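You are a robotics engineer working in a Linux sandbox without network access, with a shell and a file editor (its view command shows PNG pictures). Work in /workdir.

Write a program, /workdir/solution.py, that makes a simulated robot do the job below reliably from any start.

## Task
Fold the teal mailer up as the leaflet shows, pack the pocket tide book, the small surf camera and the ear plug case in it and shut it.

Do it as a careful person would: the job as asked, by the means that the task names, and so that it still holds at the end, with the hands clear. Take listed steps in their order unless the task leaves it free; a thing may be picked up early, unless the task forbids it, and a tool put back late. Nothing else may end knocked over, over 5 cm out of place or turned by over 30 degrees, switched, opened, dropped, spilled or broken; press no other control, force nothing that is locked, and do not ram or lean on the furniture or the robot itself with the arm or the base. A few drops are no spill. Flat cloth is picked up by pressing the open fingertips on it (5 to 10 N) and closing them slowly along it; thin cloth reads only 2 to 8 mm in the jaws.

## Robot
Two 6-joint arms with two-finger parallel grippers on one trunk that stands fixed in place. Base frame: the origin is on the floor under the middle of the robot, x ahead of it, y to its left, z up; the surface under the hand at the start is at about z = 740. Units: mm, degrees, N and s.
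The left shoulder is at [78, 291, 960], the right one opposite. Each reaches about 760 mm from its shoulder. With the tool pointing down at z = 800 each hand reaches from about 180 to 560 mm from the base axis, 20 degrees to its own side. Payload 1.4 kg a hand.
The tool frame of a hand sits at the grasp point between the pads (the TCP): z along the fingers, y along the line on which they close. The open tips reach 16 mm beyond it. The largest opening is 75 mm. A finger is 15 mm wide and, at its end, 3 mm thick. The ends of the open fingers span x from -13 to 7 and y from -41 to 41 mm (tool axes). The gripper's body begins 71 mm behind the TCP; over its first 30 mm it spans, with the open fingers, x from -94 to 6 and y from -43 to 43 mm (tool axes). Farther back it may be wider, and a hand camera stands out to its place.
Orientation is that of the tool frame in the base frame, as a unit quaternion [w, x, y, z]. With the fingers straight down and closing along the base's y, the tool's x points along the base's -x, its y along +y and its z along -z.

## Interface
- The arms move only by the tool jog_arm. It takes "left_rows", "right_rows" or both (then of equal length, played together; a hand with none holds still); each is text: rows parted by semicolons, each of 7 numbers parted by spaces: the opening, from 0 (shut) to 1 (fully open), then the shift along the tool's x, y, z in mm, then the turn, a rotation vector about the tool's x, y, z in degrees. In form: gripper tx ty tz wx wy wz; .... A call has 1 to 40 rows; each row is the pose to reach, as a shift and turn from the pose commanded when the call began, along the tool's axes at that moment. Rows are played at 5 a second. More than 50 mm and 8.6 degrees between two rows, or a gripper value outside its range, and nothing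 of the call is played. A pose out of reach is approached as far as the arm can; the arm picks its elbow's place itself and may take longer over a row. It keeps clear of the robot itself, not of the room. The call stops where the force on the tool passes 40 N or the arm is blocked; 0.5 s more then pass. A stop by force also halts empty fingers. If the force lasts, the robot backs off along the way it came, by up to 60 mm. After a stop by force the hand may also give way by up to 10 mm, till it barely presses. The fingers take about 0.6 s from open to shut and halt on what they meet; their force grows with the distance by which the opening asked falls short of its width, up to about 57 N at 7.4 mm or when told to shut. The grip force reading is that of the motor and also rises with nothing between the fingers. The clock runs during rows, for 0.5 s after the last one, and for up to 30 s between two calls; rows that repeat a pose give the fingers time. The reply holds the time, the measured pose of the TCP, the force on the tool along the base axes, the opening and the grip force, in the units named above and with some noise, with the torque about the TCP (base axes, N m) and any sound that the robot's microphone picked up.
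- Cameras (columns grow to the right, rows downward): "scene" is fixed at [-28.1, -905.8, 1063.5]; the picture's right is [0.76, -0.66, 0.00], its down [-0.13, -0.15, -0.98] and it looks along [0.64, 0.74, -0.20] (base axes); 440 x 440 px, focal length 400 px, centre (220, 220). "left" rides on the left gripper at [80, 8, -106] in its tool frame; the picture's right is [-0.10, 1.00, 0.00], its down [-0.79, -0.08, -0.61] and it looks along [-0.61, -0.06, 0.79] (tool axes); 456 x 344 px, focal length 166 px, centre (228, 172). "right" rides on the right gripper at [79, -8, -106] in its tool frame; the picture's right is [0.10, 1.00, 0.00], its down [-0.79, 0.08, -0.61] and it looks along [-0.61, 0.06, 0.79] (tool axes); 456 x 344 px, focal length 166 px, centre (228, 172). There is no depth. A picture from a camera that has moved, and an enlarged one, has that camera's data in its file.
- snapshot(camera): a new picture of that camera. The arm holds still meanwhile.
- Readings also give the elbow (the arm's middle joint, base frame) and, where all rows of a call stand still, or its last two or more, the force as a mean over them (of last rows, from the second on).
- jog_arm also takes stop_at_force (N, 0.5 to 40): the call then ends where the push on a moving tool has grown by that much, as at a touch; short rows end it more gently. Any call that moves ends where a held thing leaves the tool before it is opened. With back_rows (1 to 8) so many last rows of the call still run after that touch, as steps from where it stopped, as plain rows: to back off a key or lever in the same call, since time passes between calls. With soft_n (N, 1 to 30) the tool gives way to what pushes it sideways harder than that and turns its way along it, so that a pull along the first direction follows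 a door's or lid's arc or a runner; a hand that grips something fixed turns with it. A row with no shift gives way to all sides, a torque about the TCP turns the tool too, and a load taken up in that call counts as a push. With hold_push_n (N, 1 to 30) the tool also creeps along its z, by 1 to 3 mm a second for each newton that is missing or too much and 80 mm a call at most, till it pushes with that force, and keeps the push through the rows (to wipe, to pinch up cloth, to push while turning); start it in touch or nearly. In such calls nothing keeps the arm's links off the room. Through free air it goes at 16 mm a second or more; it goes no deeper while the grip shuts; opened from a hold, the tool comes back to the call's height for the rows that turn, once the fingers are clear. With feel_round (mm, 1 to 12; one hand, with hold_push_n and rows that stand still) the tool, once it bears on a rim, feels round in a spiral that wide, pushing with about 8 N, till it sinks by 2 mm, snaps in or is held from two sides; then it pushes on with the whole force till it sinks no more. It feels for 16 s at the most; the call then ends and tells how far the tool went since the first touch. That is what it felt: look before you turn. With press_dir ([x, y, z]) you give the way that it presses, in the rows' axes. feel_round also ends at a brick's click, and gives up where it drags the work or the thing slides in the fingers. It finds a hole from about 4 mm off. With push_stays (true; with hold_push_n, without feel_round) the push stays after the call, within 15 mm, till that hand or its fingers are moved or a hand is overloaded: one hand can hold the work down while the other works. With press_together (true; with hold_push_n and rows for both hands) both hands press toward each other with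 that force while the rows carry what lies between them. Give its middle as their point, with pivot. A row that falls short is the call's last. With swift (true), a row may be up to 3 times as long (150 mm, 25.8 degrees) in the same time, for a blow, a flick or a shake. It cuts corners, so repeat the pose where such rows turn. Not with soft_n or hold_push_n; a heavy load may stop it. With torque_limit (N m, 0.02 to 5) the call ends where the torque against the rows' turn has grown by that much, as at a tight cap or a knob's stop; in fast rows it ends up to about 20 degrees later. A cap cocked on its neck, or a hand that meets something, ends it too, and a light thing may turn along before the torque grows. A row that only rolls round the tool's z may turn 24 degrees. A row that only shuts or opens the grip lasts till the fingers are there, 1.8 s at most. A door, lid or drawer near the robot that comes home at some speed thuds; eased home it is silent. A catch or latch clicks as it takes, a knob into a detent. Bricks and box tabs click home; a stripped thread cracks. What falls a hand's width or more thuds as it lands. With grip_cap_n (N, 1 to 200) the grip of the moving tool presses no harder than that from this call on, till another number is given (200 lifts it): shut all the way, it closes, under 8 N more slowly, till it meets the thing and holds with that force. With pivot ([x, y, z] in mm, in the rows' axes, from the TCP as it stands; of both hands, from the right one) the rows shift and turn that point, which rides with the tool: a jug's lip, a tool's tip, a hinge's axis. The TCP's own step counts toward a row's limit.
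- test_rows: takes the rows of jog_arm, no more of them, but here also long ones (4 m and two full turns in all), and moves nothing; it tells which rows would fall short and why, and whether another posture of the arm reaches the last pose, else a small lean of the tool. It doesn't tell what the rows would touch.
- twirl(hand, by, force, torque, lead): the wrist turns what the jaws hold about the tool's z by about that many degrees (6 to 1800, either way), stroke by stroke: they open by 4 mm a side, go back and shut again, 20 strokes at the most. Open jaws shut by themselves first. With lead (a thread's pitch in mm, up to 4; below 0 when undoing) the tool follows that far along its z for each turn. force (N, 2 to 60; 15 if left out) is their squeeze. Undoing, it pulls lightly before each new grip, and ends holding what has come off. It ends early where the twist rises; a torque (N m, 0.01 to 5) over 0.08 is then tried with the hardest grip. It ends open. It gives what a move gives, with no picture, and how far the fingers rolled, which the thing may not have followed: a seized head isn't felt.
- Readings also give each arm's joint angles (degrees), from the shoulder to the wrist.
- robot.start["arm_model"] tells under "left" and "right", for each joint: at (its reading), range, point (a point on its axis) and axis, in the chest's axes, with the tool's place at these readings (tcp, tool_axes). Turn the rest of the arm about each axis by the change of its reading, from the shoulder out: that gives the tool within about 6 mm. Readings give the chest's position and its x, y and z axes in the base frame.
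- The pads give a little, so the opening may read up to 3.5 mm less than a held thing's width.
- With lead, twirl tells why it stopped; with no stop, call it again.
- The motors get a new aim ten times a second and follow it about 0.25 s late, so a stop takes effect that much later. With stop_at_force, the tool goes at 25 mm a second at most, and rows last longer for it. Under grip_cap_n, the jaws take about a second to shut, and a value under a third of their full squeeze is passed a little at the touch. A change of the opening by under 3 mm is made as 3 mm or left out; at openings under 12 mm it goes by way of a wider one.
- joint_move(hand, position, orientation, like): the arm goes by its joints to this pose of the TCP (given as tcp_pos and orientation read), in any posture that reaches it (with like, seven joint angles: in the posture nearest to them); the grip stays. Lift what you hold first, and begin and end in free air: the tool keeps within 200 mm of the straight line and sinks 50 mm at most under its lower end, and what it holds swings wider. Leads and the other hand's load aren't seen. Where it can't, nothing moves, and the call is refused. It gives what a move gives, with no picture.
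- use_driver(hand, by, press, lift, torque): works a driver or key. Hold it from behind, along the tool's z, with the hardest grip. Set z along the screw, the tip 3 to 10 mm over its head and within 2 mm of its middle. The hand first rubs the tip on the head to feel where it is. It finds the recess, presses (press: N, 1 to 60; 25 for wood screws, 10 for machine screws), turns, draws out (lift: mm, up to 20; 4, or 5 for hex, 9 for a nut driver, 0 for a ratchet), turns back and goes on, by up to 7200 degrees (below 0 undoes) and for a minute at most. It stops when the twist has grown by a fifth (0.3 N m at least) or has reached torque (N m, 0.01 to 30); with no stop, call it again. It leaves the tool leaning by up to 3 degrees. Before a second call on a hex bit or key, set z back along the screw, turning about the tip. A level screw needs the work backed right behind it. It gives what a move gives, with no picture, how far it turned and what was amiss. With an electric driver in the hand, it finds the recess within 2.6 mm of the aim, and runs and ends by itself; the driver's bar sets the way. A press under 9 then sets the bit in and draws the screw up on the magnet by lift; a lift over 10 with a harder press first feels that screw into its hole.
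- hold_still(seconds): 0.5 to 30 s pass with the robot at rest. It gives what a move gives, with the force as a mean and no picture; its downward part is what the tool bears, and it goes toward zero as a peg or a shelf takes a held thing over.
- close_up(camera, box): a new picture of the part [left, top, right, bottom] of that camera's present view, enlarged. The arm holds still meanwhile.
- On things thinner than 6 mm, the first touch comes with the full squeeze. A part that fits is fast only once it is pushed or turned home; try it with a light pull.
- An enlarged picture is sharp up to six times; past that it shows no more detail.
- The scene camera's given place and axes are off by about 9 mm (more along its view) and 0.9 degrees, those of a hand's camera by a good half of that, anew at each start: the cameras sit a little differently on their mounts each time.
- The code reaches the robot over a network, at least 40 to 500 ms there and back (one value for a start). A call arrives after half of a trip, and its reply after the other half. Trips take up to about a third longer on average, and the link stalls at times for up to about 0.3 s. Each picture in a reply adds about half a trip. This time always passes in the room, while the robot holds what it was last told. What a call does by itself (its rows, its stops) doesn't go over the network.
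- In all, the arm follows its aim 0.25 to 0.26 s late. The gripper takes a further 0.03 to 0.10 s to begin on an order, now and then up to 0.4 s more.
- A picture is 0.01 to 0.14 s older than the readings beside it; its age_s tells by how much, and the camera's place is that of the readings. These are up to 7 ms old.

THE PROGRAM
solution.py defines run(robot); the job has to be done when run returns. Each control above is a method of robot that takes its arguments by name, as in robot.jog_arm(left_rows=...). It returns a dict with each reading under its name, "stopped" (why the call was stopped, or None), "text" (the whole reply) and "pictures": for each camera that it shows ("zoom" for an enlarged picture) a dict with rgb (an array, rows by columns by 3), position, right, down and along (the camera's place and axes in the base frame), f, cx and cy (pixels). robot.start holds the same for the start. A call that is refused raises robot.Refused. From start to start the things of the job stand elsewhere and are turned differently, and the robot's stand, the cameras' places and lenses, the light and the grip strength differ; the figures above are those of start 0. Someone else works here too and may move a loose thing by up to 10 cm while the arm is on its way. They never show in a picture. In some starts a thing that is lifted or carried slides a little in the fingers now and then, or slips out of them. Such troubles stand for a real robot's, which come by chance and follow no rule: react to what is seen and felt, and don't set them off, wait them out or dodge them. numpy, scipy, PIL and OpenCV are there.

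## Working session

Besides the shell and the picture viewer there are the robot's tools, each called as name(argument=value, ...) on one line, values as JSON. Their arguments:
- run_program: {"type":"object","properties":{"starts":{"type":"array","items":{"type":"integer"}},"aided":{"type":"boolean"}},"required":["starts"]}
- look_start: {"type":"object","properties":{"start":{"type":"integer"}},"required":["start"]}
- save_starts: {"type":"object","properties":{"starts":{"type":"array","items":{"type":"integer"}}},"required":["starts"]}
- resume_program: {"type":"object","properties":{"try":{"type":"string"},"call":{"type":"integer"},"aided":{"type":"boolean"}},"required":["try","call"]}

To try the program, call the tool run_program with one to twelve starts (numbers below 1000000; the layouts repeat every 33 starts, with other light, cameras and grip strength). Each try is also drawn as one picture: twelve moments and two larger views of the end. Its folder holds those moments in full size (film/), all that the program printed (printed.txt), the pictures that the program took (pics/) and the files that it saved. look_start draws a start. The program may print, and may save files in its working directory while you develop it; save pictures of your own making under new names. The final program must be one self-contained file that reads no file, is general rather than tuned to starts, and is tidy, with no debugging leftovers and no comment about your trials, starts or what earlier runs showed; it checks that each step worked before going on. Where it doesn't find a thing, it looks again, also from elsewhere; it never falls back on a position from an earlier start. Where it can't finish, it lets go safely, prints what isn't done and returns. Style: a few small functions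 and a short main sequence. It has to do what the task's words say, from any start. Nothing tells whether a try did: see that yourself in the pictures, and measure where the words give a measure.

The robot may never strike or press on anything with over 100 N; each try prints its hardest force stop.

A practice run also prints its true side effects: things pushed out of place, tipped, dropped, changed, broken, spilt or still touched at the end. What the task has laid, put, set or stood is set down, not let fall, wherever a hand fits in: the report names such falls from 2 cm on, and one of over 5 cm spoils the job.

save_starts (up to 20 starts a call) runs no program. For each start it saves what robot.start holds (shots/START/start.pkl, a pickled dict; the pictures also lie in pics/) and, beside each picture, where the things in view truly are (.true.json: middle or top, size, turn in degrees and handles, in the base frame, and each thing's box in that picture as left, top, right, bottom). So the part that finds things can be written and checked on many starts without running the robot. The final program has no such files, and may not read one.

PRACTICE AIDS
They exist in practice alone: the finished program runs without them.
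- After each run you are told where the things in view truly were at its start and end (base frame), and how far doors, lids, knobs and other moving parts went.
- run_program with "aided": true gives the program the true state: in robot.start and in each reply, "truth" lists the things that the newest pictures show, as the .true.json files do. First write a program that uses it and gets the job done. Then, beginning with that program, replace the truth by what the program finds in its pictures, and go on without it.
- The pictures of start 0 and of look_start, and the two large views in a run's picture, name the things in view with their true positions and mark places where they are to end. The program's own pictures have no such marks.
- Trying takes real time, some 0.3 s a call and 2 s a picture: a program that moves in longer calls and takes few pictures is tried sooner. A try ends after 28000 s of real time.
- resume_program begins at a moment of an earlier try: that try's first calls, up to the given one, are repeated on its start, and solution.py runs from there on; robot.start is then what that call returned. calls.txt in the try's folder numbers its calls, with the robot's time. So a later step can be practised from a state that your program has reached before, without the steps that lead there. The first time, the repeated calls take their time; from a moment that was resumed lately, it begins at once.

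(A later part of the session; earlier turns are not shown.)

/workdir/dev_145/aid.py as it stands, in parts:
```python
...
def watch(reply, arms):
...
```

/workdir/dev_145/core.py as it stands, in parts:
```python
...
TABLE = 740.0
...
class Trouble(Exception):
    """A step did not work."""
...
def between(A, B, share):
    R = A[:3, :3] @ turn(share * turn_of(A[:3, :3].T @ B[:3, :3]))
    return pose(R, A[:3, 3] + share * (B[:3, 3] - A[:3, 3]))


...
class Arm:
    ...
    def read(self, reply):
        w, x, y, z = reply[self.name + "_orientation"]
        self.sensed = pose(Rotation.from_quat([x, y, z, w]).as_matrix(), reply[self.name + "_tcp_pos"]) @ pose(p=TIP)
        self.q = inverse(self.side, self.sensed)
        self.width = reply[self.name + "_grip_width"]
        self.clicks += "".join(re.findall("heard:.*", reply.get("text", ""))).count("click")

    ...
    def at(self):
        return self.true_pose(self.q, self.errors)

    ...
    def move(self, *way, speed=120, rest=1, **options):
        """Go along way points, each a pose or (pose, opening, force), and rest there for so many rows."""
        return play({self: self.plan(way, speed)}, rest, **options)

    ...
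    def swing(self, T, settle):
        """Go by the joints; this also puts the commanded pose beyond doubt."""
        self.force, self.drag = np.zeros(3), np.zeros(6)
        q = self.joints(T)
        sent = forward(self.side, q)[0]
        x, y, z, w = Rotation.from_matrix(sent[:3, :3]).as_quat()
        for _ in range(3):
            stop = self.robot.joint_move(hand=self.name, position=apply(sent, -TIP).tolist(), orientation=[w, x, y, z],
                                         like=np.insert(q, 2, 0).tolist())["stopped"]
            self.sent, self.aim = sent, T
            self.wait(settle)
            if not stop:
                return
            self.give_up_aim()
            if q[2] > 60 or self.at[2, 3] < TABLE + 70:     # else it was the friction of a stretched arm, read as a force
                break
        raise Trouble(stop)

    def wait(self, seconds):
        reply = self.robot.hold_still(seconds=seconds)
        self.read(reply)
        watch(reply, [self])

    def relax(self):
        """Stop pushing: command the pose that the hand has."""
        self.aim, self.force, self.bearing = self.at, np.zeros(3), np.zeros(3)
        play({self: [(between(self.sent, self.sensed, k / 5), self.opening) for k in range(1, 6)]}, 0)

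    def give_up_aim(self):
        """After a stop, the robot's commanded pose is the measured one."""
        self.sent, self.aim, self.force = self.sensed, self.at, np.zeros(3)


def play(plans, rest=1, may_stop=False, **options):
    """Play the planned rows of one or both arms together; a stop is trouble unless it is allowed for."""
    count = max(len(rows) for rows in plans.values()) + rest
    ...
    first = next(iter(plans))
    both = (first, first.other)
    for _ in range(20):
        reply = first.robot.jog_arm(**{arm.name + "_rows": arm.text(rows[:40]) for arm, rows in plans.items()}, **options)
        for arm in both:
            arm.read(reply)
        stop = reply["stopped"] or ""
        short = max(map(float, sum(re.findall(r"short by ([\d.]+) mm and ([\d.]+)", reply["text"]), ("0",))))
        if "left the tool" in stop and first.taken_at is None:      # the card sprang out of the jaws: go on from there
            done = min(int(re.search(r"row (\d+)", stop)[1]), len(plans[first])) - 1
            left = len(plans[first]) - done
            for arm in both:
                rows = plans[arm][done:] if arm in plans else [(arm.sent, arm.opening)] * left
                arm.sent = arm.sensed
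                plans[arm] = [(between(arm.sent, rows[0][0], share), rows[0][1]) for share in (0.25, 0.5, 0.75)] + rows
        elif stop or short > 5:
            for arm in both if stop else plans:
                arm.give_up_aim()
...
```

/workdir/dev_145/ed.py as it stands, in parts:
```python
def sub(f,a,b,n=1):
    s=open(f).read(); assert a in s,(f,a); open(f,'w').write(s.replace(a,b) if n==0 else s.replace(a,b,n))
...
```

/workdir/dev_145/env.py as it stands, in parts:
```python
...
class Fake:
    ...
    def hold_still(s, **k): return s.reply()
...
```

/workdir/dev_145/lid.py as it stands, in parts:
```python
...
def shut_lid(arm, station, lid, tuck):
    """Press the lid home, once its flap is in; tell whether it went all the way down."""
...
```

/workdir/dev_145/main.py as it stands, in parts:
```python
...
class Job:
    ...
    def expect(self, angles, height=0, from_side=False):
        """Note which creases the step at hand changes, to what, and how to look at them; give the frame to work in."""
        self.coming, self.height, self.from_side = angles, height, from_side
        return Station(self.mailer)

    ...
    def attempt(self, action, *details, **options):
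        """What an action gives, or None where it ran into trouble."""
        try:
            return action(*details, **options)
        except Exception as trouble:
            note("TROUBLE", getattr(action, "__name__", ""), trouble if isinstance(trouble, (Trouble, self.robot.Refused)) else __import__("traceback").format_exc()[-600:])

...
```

```bash
cd /workdir/dev; cat main.py; cat fin.py; cat mk.sh; cat ed.py
```

```text
# ---------------------------------------------------------------- the job

class Job:
    """The arms and what is known of the things on the table."""

    def __init__(self, robot):
        self.robot, self.arms = robot, both_arms(robot)
        self.mailer, self.stand, self.edge, self.wood, self.places, self.views = None, None, None, None, dict.fromkeys(SIZES), []
        self.coming, self.height, self.from_side, self.tries = {}, 0, False, 0

    def expect(self, angles, height=0, from_side=False):
        """Note which creases the step at hand changes, to what, and how to look at them; give the frame to work in."""
        self.coming, self.height, self.from_side = angles, height, from_side
        return Station(self.mailer)

    def enough(self, angle):
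        """The angle that a fold must have; a little less will do after two tries."""
        return angle - 5 * (self.tries > 1)

    def see(self):
        """Look at the mailer with both hands' cameras, and measure its place and the creases at hand."""
        views = self.views = []
        for arm in self.arms:
            park(arm.other)
            arm.jump(viewpoint(arm, self.mailer, self.height))
            views.append(look(arm, UPPER if self.coming or self.mailer["back"] > 45 else WHOLE))
            if self.from_side:
                arm.jump(raised(side_point(arm, self.mailer), 80), 0.5)
                arm.move(side_point(arm, self.mailer), rest=5)
                views.append(look(arm, UPPER))
                arm.move(raised(arm.aim, 80), rest=0)
        park(self.arms[1])
        self.mailer = compare(self, views, fit_mailer(views, self.mailer, self.coming))
        return self.mailer

    def withdraw(self):
        """Set down what is carried, let go and bring both hands clear, whatever stops a single move."""
        for arm in 2 * sorted(self.arms, key=lambda arm: (arm.taken_at is not None, -arm.at[2, 2])):
            self.attempt(arm.relax)
            for _ in range(4):
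                if arm.taken_at is not None and arm.width > 30:
                    self.attempt(put_back, arm)
            arm.taken_at = None
            if arm.at[2, 3] < TABLE + 225:
                opening = min(arm.width + 14, 75) if arm.width > 1.5 else 0
                self.attempt(arm.move, (arm.at, opening), rest=3, grip_cap_n=200)
                for back, up in ((12, 0), (28, 40), (20, 60)):
                    self.attempt(arm.move, (raised(backed(arm.at, back), up), opening), speed=60, rest=0)
            self.attempt(park, arm)

    def attempt(self, action, *details, **options):
        """What an action gives, or None where it ran into trouble."""
        try:
            return action(*details, **options)
        except Exception as trouble:
            note("TROUBLE", getattr(action, "__name__", ""), trouble if isinstance(trouble, (Trouble, self.robot.Refused)) else __import__("traceback").format_exc()[-600:])

    def achieve(self, what, step, *details):
        """Repeat a step, from a safe state, till it tells that it worked; tell whether it did."""
        self.coming, self.height, self.from_side = {}, 0, False
        for self.tries in range(5):
            worked = self.attempt(step, self, *details)
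            if worked:
                note("OK", what, "t%.0f" % _LAST["t"])
                return True
            note("AGAIN", what)
            if worked is None:
                self.withdraw()
                if self.mailer:
                    self.attempt(self.see)
        return False


def look_round(job):
    """Find the blank, the table's edge, the leaflet's stand and, roughly, the things to pack."""
    job.mailer, views = survey(job.arms, job.tries)
    job.wood = wood_colour(views)
    job.edge = table_edge(views, job.wood)
    job.stand = job.arms[1].stand = fit_stand(views[4:], job.wood)
    job.places = {name: spot(name, views, job.edge, job.wood, job.stand) for name in SIZES}
    surveyed(job)
    return True


def find(job, name, packing=False):
    """The arm for a thing, and its grasp as seen from just above it (None where it cannot be had so)."""
    place, job.places[name], empty = job.places[name], None, []
    mailer = vec(job.mailer["x"], job.mailer["y"], 175 if job.mailer["back"] > 45 else 0)       # the hand would hit it
    for tries in range(8):
        if place is None or np.linalg.norm(place[:2] - mailer[:2]) < mailer[2]:
            views = [view for arm in job.arms for view in overview(arm, tries // 2)]
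            place = spot(name, views, job.edge, job.wood, job.stand, [mailer] + empty)
            if place is None:
                empty = []
                continue
        arm = job.arms[0 if place[1] > 40 else 1]
        park(arm.other)
        if arm.width < 70:
            arm.move((arm.aim, 75), rest=3)
        view = job.attempt(hover, arm, place)
        before, place = place, view and locate(name, view, place, job.wood)
        if place is None:
            empty.append((*before[:2], 40))
        elif np.linalg.norm(place[:2] - before[:2]) < 25:
            item_truth(job, name, place)
            job.places[name] = place
            return arm, *grasp(arm, name, place, packing)
    raise Trouble(f"the {name} was not found")


def waiting_place(job, arm, name):
    """A free place at the side, from which the thing can be packed later."""
    others = [place[:2] for other, place in job.places.items() if other != name and place is not None]
    x = max(job.edge + 90, 345)
    for place in [(x + ahead, aside) for aside in ((560, 650) if arm.side > 0 else (-340, -420)) for ahead in (0, 100)]:
        if all(np.linalg.norm(vec(*place) - other) > 92 for other in others) and overlap(job.stand, (*place, TABLE)) < -35:
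            return vec(*place, 90 if name == "camera" else 0)
    raise Trouble(f"there is no room for the {name}")


def set_aside(job, name, anyway=False):
    """Take a thing out of the space that folding needs."""
    if not anyway and job.places[name] is not None and not -315 < job.places[name][1] < 535:
        return True
    arm, T, width = find(job, name)
    if T is None:
        raise Trouble(f"the {name} is out of reach")
    goal, place = waiting_place(job, arm, name), job.places[name]
    hand = np.degrees(np.arctan2(T[1, 1], T[0, 1])) - 90
    job.places[name] = None
    take(arm, name, T, width)
    down = on_table(*goal[:2], (90 if width == 40 else 0) - hand) @ inv(on_table(*place[:2], 0)) @ T
    arm.move(raised(T, 30), raised(down, 30), speed=150)
    set_down(arm, down)
    job.places[name] = goal
    park(arm)
    return True


def see_stand(job):
    """Look where the leaflet's stand is now; each further try looks from elsewhere."""
    arm = job.arms[1]
    stand = fit_stand(overview(arm, job.tries)[1:], job.wood)
    if stand is None:
        raise Trouble("the leaflet is not in sight")
    arm.stand = stand
    return stand


def make_room(job):
    """Push the leaflet's stand back for the time being, where it is in the way; three tries must do."""
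    arm = job.arms[1]
    if crowding(arm.stand) < 10 or job.tries > 2:
        return True
    push_stand(arm, 0.9 * crowding(see_stand(job) if job.tries else arm.stand))
    return crowding(see_stand(job)) < 30


def bring_blank(job):
    """Slide the flat blank, stroke by stroke, to where it is folded, lid to the left."""
    ahead = max(job.edge - 248, 0)
    goal, turning = vec(400 + ahead, 80 - 0.6 * ahead, 0), vec(405 + ahead, 135 - ahead, 0)
    wanted, workable = vec(18, 25, 8), vec(40, 70, 20)
    for strokes in range(6):
        mailer = job.see()
        place = vec(mailer["x"], mailer["y"], wrap(mailer["yaw"]))
        if np.all(np.abs(place - goal) < np.minimum(wanted * (1 + 0.25 * max(strokes - 2, 0) + job.tries), workable)):
            return True
        corners, places = stroke(job.arms, place, goal if abs(place[2]) < 30 else turning, job.edge)
        if corners is None:
            return np.all(np.abs(place - goal) < workable)
        note("stroke", place, places[-1])
        slide(job.arms, corners, places, job.edge)
        job.mailer = Mailer(*places[-1])
    return False


def loosen_front(job):
    if job.mailer["front"] < 11:
        break_front(*job.arms, job.expect({"front": 18}))
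    return job.see()["front"] >= 11


def raise_back(job):
    if job.mailer["back"] < 78:
        fold_back(*job.arms, job.expect({"back": 86}), job.mailer["back"])
        job.mailer = job.mailer.but({("back ear", 1): -15, ("back ear", -1): -15})
    return job.see()["back"] >= 78


def raise_front(job):
    if job.mailer["front"] < job.enough(80):
        fold_front(*job.arms[::-1], job.expect({"front": 86, "back": 84}), 13 + 3 * job.tries)
    return job.see()["front"] >= job.enough(80)


def face_front(job):
    """See to it that the mailer stands in its working place, with its front wall toward the robot."""
    goal = Mailer(max(job.edge + 112, 432), 104, -90)

    def in_place():
        ahead, aside = (job.mailer.frame - goal.frame)[:2, 3]
        return -20 < ahead < 45 and abs(aside) < 30 and abs(wrap(job.mailer["yaw"] + 90)) < 7

    if not in_place():
        job.expect({})
        set_mailer(job.arms[0], job.mailer, goal.frame)
        job.mailer = job.mailer.but({name: goal[name] for name in ("x", "y", "yaw")})
        job.see()
    return in_place()


def facing(job, step, *details):
    """A step that needs the mailer in its working place."""
    return face_front(job) and step(job, *details)


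def fold_ears(job, arm):
    """Fold the two ears on the arm's side in, and set the walls upright again."""
    ears = [("front ear", -arm.side), ("back ear", -arm.side)]
    station = job.expect({**dict.fromkeys(ears, 90), "front": 84, "back": 88}, from_side=True)
    hold_floor(arm.other, station)
    for end, ear in zip((-1, 1), ears):
        if job.mailer[ear] < job.enough(87):
            fold_ear(arm, station, end, 155 + 4 * end + 3 * job.tries)
    erect(arm, station, 1, low=True)
    erect(arm, station, -1)
    park(arm)
    release_floor(arm.other, station)
    mailer = job.see()
    return min(mailer[ear] for ear in ears) >= job.enough(87) and min(mailer["front"], mailer["back"]) >= job.enough(80)


def raise_outer(job, arm):
    """Fold a side wall up; where that has tipped the back wall over, set that upright again."""
    outer = ("outer", -arm.side)
    station = job.expect({outer: 33, "back": 87})
    is_up = job.mailer[outer] >= 20
    arm = job.arms[0] if is_up else arm
    hold_floor(arm.other, station)
    if is_up:
        erect(arm, station.shifted(2 * X), 1)
    else:
        raise_side(arm, station)
    park(arm)
    release_floor(arm.other, station)
    mailer = job.see()
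    return mailer[outer] >= 20 and mailer["back"] >= job.enough(83)


def roll_inner(job, arm):
    """Fold a side wall's inner half down over the ears, till its tabs hold it."""
    wall = [(part, -arm.side) for part in ("outer", "top", "inner")]
    station = job.expect({**dict.fromkeys(wall, 90), "back": 89})
    if job.mailer[wall[0]] < 84:
        hold_floor(arm.other, station)
        roll_wall(arm, station)
        release_floor(arm.other, station)
        if not job.attempt(lock_wall, arm, station):
            hold_floor(arm.other, station)      # a loose wall clings to the jaws
            arm.move((arm.at, 75), rest=3, grip_cap_n=200)
            raise Trouble("the tabs did not click")
        job.mailer = job.mailer.but({"front": 89})
        if job.see()[wall[0]] < 84:
            return False
    job.mailer = job.mailer.but(dict.fromkeys(wall + [(ear, -arm.side) for ear in ("front ear", "back ear")], 90))
    return True


def pack(job, name):
    """Put a thing into the mailer, and see that it lies there."""
    if not (job.tries and lies_in(name, job.arms[0], Station(job.mailer), job.wood)):
        arm, T, width = find(job, name, packing=True)
        if T is None:
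            set_aside(job, name, anyway=True)
            return False
        job.places[name] = None
        take(arm, name, T, width)
        stow(arm, Station(job.mailer), name)
    found = lies_in(name, job.arms[0], Station(job.see()), job.wood)
    for each in SIZES if name == "camera" else (): item_truth(job, each, None)
    return found


def bend_tuck(job):
    station = job.expect({"lid": 0, "tuck": 78}, 130)
    if job.mailer["tuck"] < job.enough(66):
        hold_wall(job.arms[0], station)
        fold_tuck(job.arms[1], station, job.mailer["tuck"], 130)
        park(job.arms[1])
        release_wall(job.arms[0])
    return job.see()["tuck"] >= job.enough(66)


def bend_wing(job, arm):
    wing = ("wing", -arm.side)
    station = job.expect({"lid": 0, "tuck": job.mailer["tuck"], wing: 95}, 130)
    if job.mailer[wing] < job.enough(86):
        hold_wall(arm.other, station)
        fold_wing(arm, station, 156 + 5 * (job.mailer[wing] > 70))
        park(arm)
        release_wall(arm.other)
    return job.see()[wing] >= job.enough(86)


def shut(job):
    """Shut the lid, and see that it stays down once the hands have left it."""
    home = shut_lid(job.arms[1], job.expect({"lid": 90, "tuck": 90}, from_side=True), job.mailer["lid"], job.mailer["tuck"])
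    mailer = job.see()
    ajar, down = (cover(job.views, mailer.but({"lid": lid, "tuck": 180 - lid})) for lid in (86, 90))
    return home and mailer["lid"] > 86 and ajar < down + 50


def restore_stand(job):
    """Where the leaflet stood so close that it had to give way, draw it forward again."""
    if job.stand is None or crowding(job.stand) < -50:
        return True
    stand = see_stand(job)
    if displacement(stand, job.stand) > 22:
        pull_stand(job.arms, stand, job.stand, job.mailer)
        stand = see_stand(job)
    note("  off", displacement(stand, job.stand), stand - job.stand)
    return displacement(stand, job.stand) < 34 + 2 * job.tries


def steps(job):
    """The leaflet's steps in their order: each one's name, function and details."""
    left, right = job.arms
    yield "finding the mailer", look_round
    for name in sorted(SIZES, key=lambda name: 0 if job.places[name] is None else -abs(job.places[name][1])):
        yield f"setting the {name} aside", set_aside, name
    yield "making room beside the leaflet", make_room
    yield "placing the blank", bring_blank
    yield "loosening the front wall", loosen_front
    yield "raising the back wall", raise_back
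    yield "raising the front wall", raise_front
    yield "turning the mailer", face_front
    for arm in (left, right):
        yield f"folding the {arm.name} ears", facing, fold_ears, arm
    for arm in (left, right):
        yield f"raising the {arm.name} outer wall", facing, raise_outer, arm
    for arm in (right, left):
        yield f"locking the {arm.name} inner wall", facing, roll_inner, arm
    for name in SIZES:
        yield f"packing the {name}", facing, pack, name
    yield "folding the tuck flap", facing, bend_tuck
    for arm in (right, left):
        yield f"folding the lid's {arm.name} wing", facing, bend_wing, arm
    yield "shutting the lid", shut
    yield "putting the leaflet back", restore_stand


def run(robot):
    job = Job(robot)
    to_do = staged(job, steps(job))
    for step in to_do:
        if not job.achieve(*step):
            job.withdraw()
            print("Not done:", "; ".join(name for name, *_ in [step, *to_do]))
            return
    print("The mailer is folded, packed and shut.")
"""builds the final, hook-free solution.py"""
import re,ast,sys
parts=[open('/workdir/dev/%s.py'%n).read().strip('\n') for n in 'core model vis survey fold slide items lid stand main'.split()]
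s='\n\n\n'.join(parts)+'\n'
def sub(a,b):
    global s
    assert s.count(a)==1,a
    s=s.replace(a,b)
sub('''        reply = self.robot.hold_still(seconds=seconds)
        self.read(reply)
''','''        self.read(self.robot.hold_still(seconds=seconds))
''')
sub(' from watch(reply, list(plans))','')
sub('return view if keep(view, reply) else view','return view')
sub('compare(self, views, fit_mailer(views, self.mailer, self.coming))','fit_mailer(views, self.mailer, self.coming)')
sub('staged(job, steps(job))','steps(job)')
s,n=re.subn(r'note\("TROUBLE".*','print("Trouble:", trouble)',s); assert n==1
sub('note("AGAIN", what)','print(f"Step not achieved at attempt {self.tries + 1}: {what}")')
sub('''    found = lies_in(name, job.arms[0], Station(job.see()), job.wood)
    for each in SIZES if name == "camera" else (): item_truth(job, each, None)
    return found
''','''    return lies_in(name, job.arms[0], Station(job.see()), job.wood)
''')
s=re.sub(r'^ +(note|watch|surveyed|item_truth)\(.*\n','',s,flags=re.M)
s='''"""Fold the teal mailer up, pack the tide book, the ear plug case and the surf camera in it, and shut it.

The hand cameras find the flat blank, whose known shape also serves to calibrate both arms. One hand then holds the
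mailer down while the other bends each crease past square, since the card springs back. After each step a model of
the mailer is fitted to new pictures, and the step is repeated till its folds measure as they should. Where the
leaflet's stand leaves the hands too little room, it is pushed back first and drawn to its place again at the end.
"""
'''+s
s=re.sub(r'\n{4,}','\n\n\n',s)
tree=ast.parse(s)
import builtins
defined=set(dir(builtins)); used={}
for node in ast.walk(tree):
    if isinstance(node,(ast.FunctionDef,ast.ClassDef)): defined.add(node.name)
    elif isinstance(node,ast.arg): defined.add(node.arg)
    elif isinstance(node,ast.alias): defined.add(node.asname or node.name)
    elif isinstance(node,ast.ExceptHandler) and node.name: defined.add(node.name)
    elif isinstance(node,ast.Name):
        if isinstance(node.ctx,ast.Store): defined.add(node.id)
        else: used[node.id]=1
    elif isinstance(node,ast.Attribute) and isinstance(node.ctx,ast.Load): used.setdefault('.'+node.attr,1)
print('undefined',[n for n in used if n[0]!='.' and n not in defined])
print('unused',[n for n in defined-set(dir(builtins)) if n not in used and '.'+n not in used])
print(len(s.split('\n')),'lines, longest',max(map(len,s.split('\n'))))
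open(sys.argv[1] if len(sys.argv)>1 else '/workdir/solution.py','w').write(s)
#!/bin/sh
# mk.sh "python statements that set CONFIG" [extra file]
cd /workdir/dev; cat core.py model.py vis.py survey.py aid.py fold.py slide.py items.py lid.py stand.py main.py $2 > ../solution.py; printf '%s\nrun = guarded(run)\n' "CONFIG.update($1)" >> ../solution.py; python3 -m py_compile ../solution.py
def sub(f,a,b,n=1):
    s=open(f).read(); assert a in s,(f,a); open(f,'w').write(s.replace(a,b) if n==0 else s.replace(a,b,n))
def fn(f,name,new):
    """replace a top-level function (or a method when name starts with spaces)"""
    import re
    s=open(f).read(); ind=len(name)-len(name.lstrip()); a=s.index('\n'+' '*ind+'def '+name.strip()+'(')+1
    m=re.search(r'\n\n+(?= {0,%d}\S)'%ind,s[a:]); b=a+m.start() if m else len(s.rstrip('\n'))
    open(f,'w').write(s[:a]+new.strip('\n')+s[b:] if new.strip() else s[:a]+s[b:].lstrip('\n'))
```

```bash
cd /workdir/dev; cat lid.py
```

```text
# ---------------------------------------------------------------- the lid

HINGE = vec(54.8, 0, 64.4)      # of the lid, in a station's frame


def forward_by(angle):
    """The direction of a flap that stood upright and is folded toward the front by the angle."""
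    return turn(-angle * Y) @ Z


def hold_wall(arm, station, force=12):
    """Grip the side wall near its front end and press the mailer down by it."""
    T = station.hand(arm, (-28, arm.side * 87.4, 39), 0, 53)
    arm.jump(raised(T, 70))
    arm.move((raised(T, 45), 34), rest=0)
    arm.move((T, 34), (T, 0), speed=60, rest=3)
    arm.move((T, 0, -force * Z), speed=30)


def release_wall(arm):
    arm.move(raised(arm.aim, 0), speed=40, rest=0)
    arm.move((arm.aim, 34), rest=2)
    lift(arm)


def fold_tuck(arm, station, start, peak):
    """Take the tuck flap from the side and turn it as far as the wrist rolls; the outer finger then bends it on."""
    def at(angle, opening=0, gap=0, force=0 * Z, out=0):
        crease = station.frame @ pose(turn(-angle * Y), HINGE + 104.7 * Z)
        behind = turn(max(angle - 106, 0) * Y)
        place = vec(0, arm.side * (52 + out), 42 + max(angle - 106, 0) / 8) - gap / 2 * behind @ X
        return crease @ pose(behind @ slanted(arm.side, 91 - out / 7, 0, 90), place), opening + gap, station.way(force)

    arm.jump(at(start, out=130)[0])
    arm.move(at(start, 40, out=110), at(start, 40), rest=0)
    arm.move(at(start), rest=3)
    arm.move(*[at(angle, force=1.5 * X) for angle in np.linspace(start + 10, 106, 9)], speed=100)
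    arm.follow(*[at(angle, 0, 22, 3 * forward_by(205)) for angle in np.linspace(110, peak, 4)], limit=2)
    arm.wait(8)
    arm.move(at(125, 0, 22), at(106, 0, 22), at(90, 30), at(78, 36), at(78, 36, out=110), speed=100, rest=0)


def fold_wing(arm, station, peak):
    """Push a wing of the upright lid in, far enough past square that it stays."""
    def at(angle, force):
        c, s = np.cos(np.radians(angle)), np.sin(np.radians(angle))
        along, push = vec(-s, arm.side * c, 0), vec(-c, -arm.side * s, 0)
        late = np.clip((angle - 85) / 60, 0, 1)
        slant = (62 - 4 * late, 4 + 6 * late, 0, 45 * late * arm.side)
        root = vec(HINGE[0] - 1.5 * force * c, arm.side * 79.6, 116 - angle / 20)
        radius = np.interp(angle, (10, 40, 75, 110), (40, 45, 45, 40))
        return station.hand(arm, root + radius * along - 5 * push, *slant), 0, station.way(force * (push + 0.3 * max(c, 0) * Z))

    start = station.hand(arm, (HINGE[0] + 30, arm.side * 120, 116), 62, 4)
    arm.jump(raised(backed(start, 70), 10))
    arm.move((backed(start, 50), 0), start, at(-5, 0), rest=0)
    arm.follow(*[at(angle, 3) for angle in (10, 30, 48, 64, 80, *np.linspace(100, peak, 4))], speed=80, limit=5, pushes=3)
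    arm.wait(8)
    arm.move(*[at(angle, 0) for angle in (140, 115, 90, 65)], backed(at(65, 0)[0], 60), speed=110, rest=0)


def press_lid(arm, station, *way):
    """Take the fingers' ends along (angle of the lid, push) on the lid's outer face."""
    arm.move(*[(station.hand(arm, HINGE + 78 * forward_by(lid) + 2 * forward_by(lid - 90) + 45 * arm.side * Y, 50), 0,
                station.way(push * forward_by(lid + 90))) for lid, push in way], speed=45)


def lead_tuck(arm, station, lid, tuck):
    """Pinch lid and tuck flap together and lead the flap in behind the front wall, while the other hand steadies the mailer."""
    def pinching(lid, tuck, pitch, clear, force):
        crease = HINGE + 104.7 * forward_by(lid) + 15 * arm.side * Y
        front = crease + 43 * forward_by(lid + tuck) + 2 * forward_by(lid + tuck - 90)
        out, across = forward_by(lid - 90), forward_by(pitch - 90)
        opening = min((clear + 1.5 - (front - HINGE) @ out) / (across @ out), 72)
        T = pose(turn(-pitch * Y) @ slanted(arm.side, 20, 0, 90), front + opening / 2 * across)
        return station.frame @ T, opening, station.way(force)

    def carry(*angles):
        for angle in angles:
            force = 2.9 * forward_by(angle + 90) - (2 - angle / 50) * forward_by(angle)
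            arm.move(pinching(angle, 116, angle - 15, 0, force), speed=50)

    other, upright = arm.other, lid < 25
    on_wall = station.hand(other, (-25, other.side * 80, 71), 68)
    if upright:
        touch(other, on_wall, -8 * Z, above=40)
    first, opening, _ = pinching(lid, min(tuck, 88) - 15, max(lid - 35, 8), 20, 0 * Z)
    arm.jump(raised(first, 30))
    arm.move((raised(first, 25), opening), first, rest=0)
    lid = min(lid, 40)
    closing = (85, 35, 4, 10, 0.5), (98, 28, 0, 4, 1.5), (110, 22, -4, 1, 2), (116, 17, -8, 0, 2)
    arm.move(*[pinching(lid, angle, max(lid - behind, pitch), clear, force * forward_by(192))
               for angle, behind, pitch, clear, force in closing], speed=50)
    if upright:
        carry(*np.linspace(lid + 10, 37, 3))
        other.move(raised(on_wall, 10), backed(raised(on_wall, 25), 60), speed=80, rest=0)
    carry(49, 61)
    other.jump(station.hand(other, (20, 150 * other.side, 175), 50), 0.5)
    press_lid(other, station, (40, 0), (50, 0), (60, 3), (67, 3.5))
    arm.move((backed(arm.at, 6), arm.opening + 8), speed=40, rest=2)
    arm.move(raised(backed(arm.aim, 15), 5), raised(backed(arm.aim, 70), 20), speed=60)


def shut_lid(arm, station, lid, tuck):
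    """Press the lid home, once its flap is in; tell whether it went all the way down."""
    if lid < 60:
        lead_tuck(arm.other, station, lid, tuck)
    else:
        arm.jump(station.hand(arm, (20, 150 * arm.side, 175), 50), 0.5)
        press_lid(arm, station, (40, 0), (50, 0), (62, 1))
    press_lid(arm, station, (78, 4), (91, 5), (91, 9))
    arm.wait(20)
    home = arm.at[2, 3] < TABLE + 71
    lift(arm)
    return home
```

```bash
cd /workdir; ls -d */ | head -30; ls -d tries/145_* 2>/dev/null | head -3; D=$(find . -maxdepth 2 -name '145_start525' | head -1); echo $D; sed -n 836,848p $D/calls.txt | cut -c1-420; cat dev/aid.py | sed -n 1,152p
```

```text
__pycache__/
dev/
dev_070/
dev_109/
dev_119/
dev_120/
dev_137/
dev_141/
dev_145/
dev_ctx6_backup/
pics/
runs/
shots/
start0/
v/
./runs/145_start525
836 1646.0 s jog_arm
837 1648.3 s jog_arm
838 1650.0 s jog_arm
839 1651.6 s jog_arm
840 1653.2 s joint_move
841 1654.6 s hold_still
842 1656.4 s jog_arm
843 1658.0 s jog_arm
844 1659.0 s jog_arm
845 1660.9 s jog_arm
846 1663.0 s jog_arm
847 1664.4 s joint_move
848 1665.7 s hold_still
def yaw_of(T): return np.degrees(np.arctan2(T[1, 0], T[0, 0]))
import builtins, pickle
np.set_printoptions(precision=1, suppress=True, linewidth=200)
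_LOG = open('log.txt', 'w')
_LAST = {'calls': 0}
def note(*a, **k):
    builtins.print(*a, **k, file=_LOG); _LOG.flush()
def truth(r):
    t = r.get('truth', [])
    t = t['things'] if isinstance(t, dict) else t
    _LAST.setdefault('things', {}).update({x['name']: x for x in t})
    return {x['name'].replace('teal mailer ', '').replace('teal ', ''): x for x in t}
NAMES = {'front wall': 'front', 'back wall': 'back', 'lid': 'lid', 'tuck flap': 'tuck'}
for _w, _s in (('right', 1), ('left', -1)):
    for _a, _b in (('front ear', 'front ear'), ('back ear', 'back ear'), ('lid wing', 'wing'), ('outer wall', 'outer'), ('wall top', 'top'), ('inner wall', 'inner')):
        NAMES[_w + ' ' + _a] = (_b, _s)
def short(n): return n[:2] if isinstance(n, str) else ('R' if n[1] > 0 else 'L') + ''.join(w[0] for w in n[0].split())
def true_state(r):
    T = truth(r); s = _LAST.setdefault('state', {}); s.update({NAMES[n]: t['now'] for n, t in T.items() if n in NAMES})
    if 'mailer' in T: s.update(x=T['mailer']['centre'][0], y=T['mailer']['centre'][1], yaw=T['mailer']['yaw'])
    return s
def watch(reply, arms):
    _LAST['reply'] = reply; _LAST['t'] = reply['time_s']
    if not _LAST.get('on'): return
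    s = _LAST.get('dot', '') + 't%.0f' % reply['time_s']
    for a in arms:
        s += ' %s%s e%s F%s w%.0f' % (a.name[0], a.at[:3, 3].round(1), (a.at - a.aim)[:3, 3].round(1), np.round(reply[a.name + '_wrist_force']), a.width) + ('(%.1f g%.0f)' % (a.width, reply[a.name + '_gripper_force']) if 4 < a.width < 12 else '')
    if len(arms) == 1 and np.linalg.norm(arms[0].other.force) > 5: s += ' H%s' % np.round(reply[arms[0].other.name + '_wrist_force'])
    T = truth(reply)
    if 'mailer' in T:
        m = T['mailer']; now = vec(*m['centre'][:2], m['yaw'], m['tilt'])
        if np.abs(now - _LAST.get('m', 0)).max() > 1.5: _LAST['m'] = now; s += ' M(%.0f %.0f %.0f t%d)' % tuple(now)
    seen = _LAST.setdefault('seen', {})
    for n in NAMES:
        if n in T and abs(T[n]['now'] - seen.get(n, 0)) > 1.5:
            seen[n] = T[n]['now']; s += ' %s%.0f' % (short(NAMES[n]), seen[n])
    for l in reply['text'].split('\n'):
        if not l.startswith(('left_', 'right_', 'time', 'chest', 'truth', 'stops so far')) and 'joints allow' not in l and l.strip(): s += ' |' + l[:400]
    note(s)
def refresh(robot):
    r = _LAST['reply'] = robot.snapshot(camera='scene'); _LAST['on'] = True
    return r
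def save_state(arms, mailer):
    pickle.dump(([(a.errors, a.lens) for a in arms], mailer.state), open('state.pkl', 'wb'))

def boot(robot, path):
    arms = both_arms(robot)
    cal, state = pickle.load(open(path, 'rb'))[:2]
    for a, (e, l) in zip(arms, cal):
        a.errors, a.lens = e, l; a.aim = a.at
    _LAST['on'] = True
    return arms, Mailer(0, 0, 0).but(state)


def gauge(robot, mailer):
    t = true_state(refresh(robot))
    return mailer.frame @ inv(on_table(t['x'], t['y'], t['yaw']))
def aided(G, robot=None):
    t = true_state(refresh(robot) if robot else _LAST['reply'])
    M = G @ on_table(t['x'], t['y'], t['yaw'])
    return Mailer(0, 0, 0).but({**t, 'x': M[0, 3], 'y': M[1, 3], 'yaw': yaw_of(M)})
def boot18(robot):
    arms, m0 = boot(robot, '/workdir/runs/014_start18/state.pkl')
    G = m0.frame @ inv(on_table(433, 79, 175))
    return arms, G, aided(G, robot)
ITEM_NAMES = {'book': 'pocket tide book', 'camera': 'small surf camera', 'case': 'ear plug case'}
def true_item(G, robot, name):
    truth(refresh(robot)); t = _LAST['things'][ITEM_NAMES[name]]
    M = G @ on_table(*t['centre'][:2], t['yaw'])
    return vec(M[0, 3], M[1, 3], yaw_of(M))


def guarded(f):
    def run(robot):
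        try: f(robot)
        except Exception as e:
            import traceback
            note(traceback.format_exc()[-700:]); builtins.print('ERR', repr(e)[:200])
        pickle.dump(list(_LAST.get('things', {}).values()), open('things.pkl', 'wb'))
    return run


def quiet(f, *a, **k):
    before = dict(_LAST.get('seen', {})); note('.>', f.__name__); _LAST['dot'] = '.'
    try: return f(*a, **k)
    finally:
        _LAST['dot'] = ''
        note(f.__name__, 't%.0f' % _LAST['reply']['time_s'], _LAST.get('m'), ' '.join('%s%.0f' % (short(NAMES[n]), v) for n, v in _LAST.get('seen', {}).items() if abs(v - before.get(n, 0)) > 1.5))
def aim_camera(arm, eye, target, up=Z):
    along = unit(target - eye); right = unit(np.cross(along, up)) ; right = -right
    return pose(np.array([right, np.cross(along, right), along]).T, eye) @ inv(arm.lens)
def zoom(arm, point, half=40):
    v = look(arm); u = v.pixels(point)
    arm.robot.close_up(camera=arm.name, box=[int(u[0] - half), int(u[1] - half * .75), int(u[0] + half), int(u[1] + half * .75)])
def angles(robot, *names, tag='', cams=('scene',)):
    s = {}
    for cam in cams:
        T = truth(robot.snapshot(camera=cam)); s.update({short(NAMES[n]): T[n]['now'] for n in NAMES if n in T})
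    note(tag, ' '.join('%s%.1f' % (n, v) for n, v in s.items() if n in names))



CONFIG = dict(truth=False, resume=None, until=None)
_VIEWS = []
def keep(view, reply):
    _LAST['reply'] = reply; true_state(reply)
    view.n = len(_VIEWS); cv2.imwrite('v%03d.png' % view.n, (np.nan_to_num(view.rgb)[..., ::-1].clip(1, 255) * ~np.isnan(view.rgb)).astype(np.uint8))
    _VIEWS.append(dict(at=view.at, f=view.f, centre=view.centre, arm=view.arm.name, q=view.q))
def true_mailer():
    t = _LAST['state']; M = _LAST['G'] @ on_table(t['x'], t['y'], t['yaw'])
    return Mailer(0, 0, 0).but({**t, 'x': M[0, 3], 'y': M[1, 3], 'yaw': yaw_of(M)})
def record(**k):
    _LAST.setdefault('records', []).append(k); pickle.dump((_VIEWS, _LAST['records']), open('data.pkl', 'wb'))
def surveyed(job):
    t = _LAST.get('state')
    if t and 'x' in t: _LAST['G'] = job.mailer.frame @ inv(on_table(t['x'], t['y'], t['yaw']))
    _LAST['on'] = True; _LAST['dot'] = '.'
    note('edge', job.edge, 'wood', job.wood, 'spots', *[None if p is None else p - (apply(_LAST['G'], _LAST['things'][ITEM_NAMES[n]]['centre'])[:2] if 'G' in _LAST and ITEM_NAMES[n] in _LAST['things'] else 0) for n, p in job.places.items()])
def compare(job, views, fit):
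    guess, creases = job.mailer.but(job.coming), list(job.coming)
    t = true_mailer() if 'G' in _LAST else None
    record(kind='mailer', views=[v.n for v in views], told=[v.arm.camera(v.q) for v in views], guess=guess.state, before=job.mailer.state, coming=job.coming, creases=creases, fit=fit.state, true=t and t.state)
    if t is None:
        note(' see (%.0f %.0f %.0f)' % (fit['x'], fit['y'], fit['yaw']), *['%s%.0f' % (short(n), fit[n]) for n in creases]); return fit
    note(' see (%.0f %.0f %.0f) err(%.0f %.0f %.0f)' % (t['x'], t['y'], t['yaw'], fit['x'] - t['x'], fit['y'] - t['y'], wrap(fit['yaw'] - t['yaw'])), *['%s%.0f/%.0f' % (short(n), t[n], fit[n]) for n in creases])
    return t if CONFIG['truth'] else fit
def item_truth(job, name, place):
    t = _LAST['things'].get(ITEM_NAMES[name])
    if not t or 'G' not in _LAST: return
    p = apply(_LAST['G'], t['centre']); yaw = t['yaw'] + yaw_of(_LAST['G'])
    if place is None: return note('  in box', apply(inv(Station(true_mailer()).frame), p), t['yaw'], t['tilt'])
    record(kind='item', name=name, views=[len(_VIEWS) - 1], true=vec(*p[:2], yaw), fit=place, wood=job.wood)
    note('  err', place[:2] - p[:2], '%.0f' % (wrap(2 * (place[2] - yaw)) / 2))
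def staged(job, steps):
    """skips to a saved stage on resume, saves the state before each stage, ends early"""
    start = 0
    if CONFIG['resume']:
        d, start = CONFIG['resume']; st = pickle.load(open('/workdir/runs/%s/stage%02d.pkl' % (d, start), 'rb'))
        start += int(d[:3]) < 81 and start > 5
        for a, c in zip(job.arms, st['cal']): a.errors, a.lens, a.stated = c; a.aim = a.at
        job.mailer, job.edge, job.wood, job.places = Mailer(0, 0, 0).but(st['mailer']), st['edge'], st['wood'], st['places']
        job.stand = st.get('stand'); job.arms[1].stand = st.get('now', job.stand); start += int(d[:3]) < 140 and start > 3
        _LAST.update(st['last']); _LAST['reply'] = job.robot.start
        if CONFIG.get('see'): job.see()
    for k, step in enumerate(steps):
        if k < start: continue
        if CONFIG['until'] and step[0].startswith(CONFIG['until']): return
        if k:
            pickle.dump(dict(cal=[(a.errors, a.lens, a.stated) for a in job.arms], mailer=job.mailer.state, edge=job.edge, wood=job.wood, places=job.places, stand=job.stand, now=job.arms[1].stand,
                             last={n: v for n, v in _LAST.items() if n not in ('reply', 'records')}), open('stage%02d.pkl' % k, 'wb'))
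            note('.stage', k, _LAST['reply'].get('time_s', _LAST['t'] + 0.35))
        yield step
```

```bash
cd /workdir/dev; cat > e36.py <<'EOF'
from ed import *
sub('core.py','''            self.give_up_aim()
            if q[2] > 60 or self.at[2, 3] < TABLE + 70:     # else it was the friction of a stretched arm, read as a force
                break
        raise Trouble(stop)

    def wait(self, seconds):
        reply = self.robot.hold_still(seconds=seconds)
        self.read(reply)
        watch(reply, [self])
''','''            self.give_up_aim()
            self.other.hold_on()
            stretched = q[2] <= 60 and self.at[2, 3] >= TABLE + 70      # the joints' friction then reads as a force
            if not (stretched or self.card_sprang(stop)):
                break
        raise Trouble(stop)

    def card_sprang(self, stop):
        """Whether a stop only tells that card has shifted in the jaws, which does no harm."""
        return "left the tool" in stop and self.taken_at is None

    def wait(self, seconds):
        reply = self.robot.hold_still(seconds=seconds)
        self.read(reply)
        self.other.read(reply)
        watch(reply, [self])

    def hold_on(self):
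        """After a stop, command again the pose that was commanded before."""
        before, self.sent = self.sent, self.sensed
        play({self: [(between(self.sent, before, k / 5), self.opening) for k in range(1, 6)]}, 0)
''')
sub('core.py','''        if "left the tool" in stop and first.taken_at is None:      # the card sprang out of the jaws: go on from there
''','''        if first.card_sprang(stop):
''')
sub('fin.py',"""sub('''        reply = self.robot.hold_still(seconds=seconds)
        self.read(reply)
''','''        self.read(self.robot.hold_still(seconds=seconds))
''')
""","")
sub('main.py','''    home = shut_lid(job.arms[1], job.expect({"lid": 90, "tuck": 90}, from_side=True), job.mailer["lid"], job.mailer["tuck"])
''','''    left, right = job.arms
    station = job.expect({"lid": 90, "tuck": 90}, from_side=True)
    home = job.attempt(shut_lid, right, station, job.mailer["lid"], job.mailer["tuck"])
    if home is None:
        left.move((left.at, 75), rest=3)        # the sprung flap clings to jaws that are only half open
        raise Trouble("the lid was not led home")
''')
EOF
python3 e36.py; git diff --stat 2>/dev/null; python3 fin.py; grep -n "def touch" -A22 fold.py; grep -n "def lift" -A8 *.py | head -30; grep -n "def park" -A16 *.py | head -40
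```

```text
undefined []
unused ['_', 'run', '__init__', '__getitem__']
1817 lines, longest 129
37:def touch(arm, T, force, opening=0, above=60):
38-    """Go above a place and press on it."""
39-    arm.jump(raised(T, above))
40-    press(arm, T, force, opening)
41-
42-
43-def lift(arm, height=70):
44-    arm.move(raised(arm.aim, 10), raised(arm.aim, height), speed=100, rest=0)
45-
46-
47-def get_under(arm, station, x, edge, opening=30):
48-    """Push the outer finger against a flat flap's edge, and twist its corner in under it."""
49-    arm.bearing, push = vec(0, arm.side * opening / 2, 0), station.way(-7.5 * arm.side * Y)
50-
51-    def pad(y, z, lean=12, pitch=-4, yaw=-6):
52-        return station.hand(arm, (x, arm.side * y, z), lean, pitch, 0, arm.side * yaw) @ pose(p=-arm.bearing)
53-
54-    touch(arm, pad(edge + 9, 1), -5 * Z, opening, 40)
55-    felt = apply(arm.at, arm.bearing)[2] - TABLE
56-    arm.move((pad(edge, felt - 4), opening, push - 3 * Z), speed=30)
57-    arm.move(*[(pad(edge, felt - 2, *slant), opening, push + 2 * Z) for slant in ((), (22, 27, 0), (45, 28, 15))], speed=55)
58-    arm.move((pad(edge - 15, felt + 6, 48, 10, 5), opening, Z), speed=60)
59-
e11.py:14:        def lifter(angle, radius):
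e11.py-15-            z = -out * np.sin(np.radians(lean)) - Z * np.cos(np.radians(lean)); x = np.cross(out, Z); x *= -np.sign(x[0])
e11.py-16-            Rm = np.array([x, np.cross(z, x), z]).T
e11.py-17-            low = np.sign(Rm[:, 1] @ out); L.bearing = vec(0, low * w / 2, 0)
e11.py-18-            d = out * np.cos(np.radians(angle)) + Z * np.sin(np.radians(angle))
e11.py-19-            return pose(Rm, apply(M, (25, -54, 1.4)) + d * radius) @ pose(p=(0, -low * w / 2, 0)), d
e11.py-20-        T, d = lifter(0, 72)
e11.py-21-        _LAST['on'] = False
e11.py-22-        L.jump(pose(p=50 * Z) @ T)
--
e12.py:9:    def lifter(angle, radius, lean=55):
e12.py-10-        z = -out * np.sin(np.radians(lean)) - Z * np.cos(np.radians(lean)); x = np.cross(out, Z); x *= -np.sign(x[0])
e12.py-11-        Rm = np.array([x, np.cross(z, x), z]).T
e12.py-12-        d = out * np.cos(np.radians(angle)) + Z * np.sin(np.radians(angle))
e12.py-13-        return pose(Rm, apply(M, (25, -54, 1.4)) + d * radius), 0, 4 * np.cross(d, np.cross(Z, d))
e12.py-14-    L.move(lifter(30, 100)[:2])
e12.py-15-    L.move(lifter(8, 80)[:2]); L.move((lifter(0, 80)[0], 0, -2 * Z), speed=25); L.move((lifter(0, 50)[0], 0, -2 * Z), speed=25)
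e12.py-16-    now = 11
e12.py-17-    for a in (45, 70, 90, 110, 130, 150):
--
e13.py:9:    def lifter(angle, radius, lean=45):
e13.py-10-        z = -out * np.sin(np.radians(lean)) - Z * np.cos(np.radians(lean)); x = np.cross(out, Z); x *= -np.sign(x[0])
e13.py-11-        Rm = np.array([x, np.cross(z, x), z]).T
e13.py-12-        d = out * np.cos(np.radians(angle)) + Z * np.sin(np.radians(angle))
e13.py-13-        return pose(Rm, apply(M, (25, -54, 1.4)) + d * radius), 0, 5 * np.cross(d, np.cross(Z, d))
e13.py-14-    for a, dwell in ((135, 20), (135, 0), (135, 0), (160, 0), (175, 0), (175, 20)):
e13.py-15-        way = [lifter(b, 48) for b in np.linspace(50, a, 6)]
e13.py-16-        L.move(*way, speed=80)
e13.py-17-        if dwell: watch(robot.hold_still(seconds=dwell), [L])
--
survey.py:10:def park(arm):
survey.py-11-    T = pose(slanted(arm.side, 0, 5), (270, 380 * arm.side, 975))
survey.py-12-    if np.abs(arm.aim - T).max() > 0.1:
survey.py-13-        arm.jump(T, 0.5)
survey.py-14-
survey.py-15-
survey.py-16-def overview(arm, tries=0):
survey.py-17-    """Three pictures that show all of the table on the arm's side; each further try looks from elsewhere."""
survey.py-18-    views, y = [], (310, 255, 350)[tries % 3] * arm.side
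survey.py-19-    for pitch, x, z in ((-12, 290, 920), (20, 440, 1000)):
survey.py-20-        arm.jump(pose(slanted(arm.side, 0, pitch), (x, y, z)))
survey.py-21-        views.append(look(arm))
survey.py-22-    park(arm)
survey.py-23-    arm.wait(0.7)
survey.py-24-    return views + [look(arm)]
survey.py-25-
survey.py-26-
```

```bash
cd /workdir; cp solution.py final_146.py; rm -rf dev_146; mkdir dev_146; cp dev/{core,model,vis,survey,aid,fold,slide,items,lid,stand,main,fin}.py dev_146/; grep -n "watch\|note(" solution.py | head
```

```text
(no output)
```

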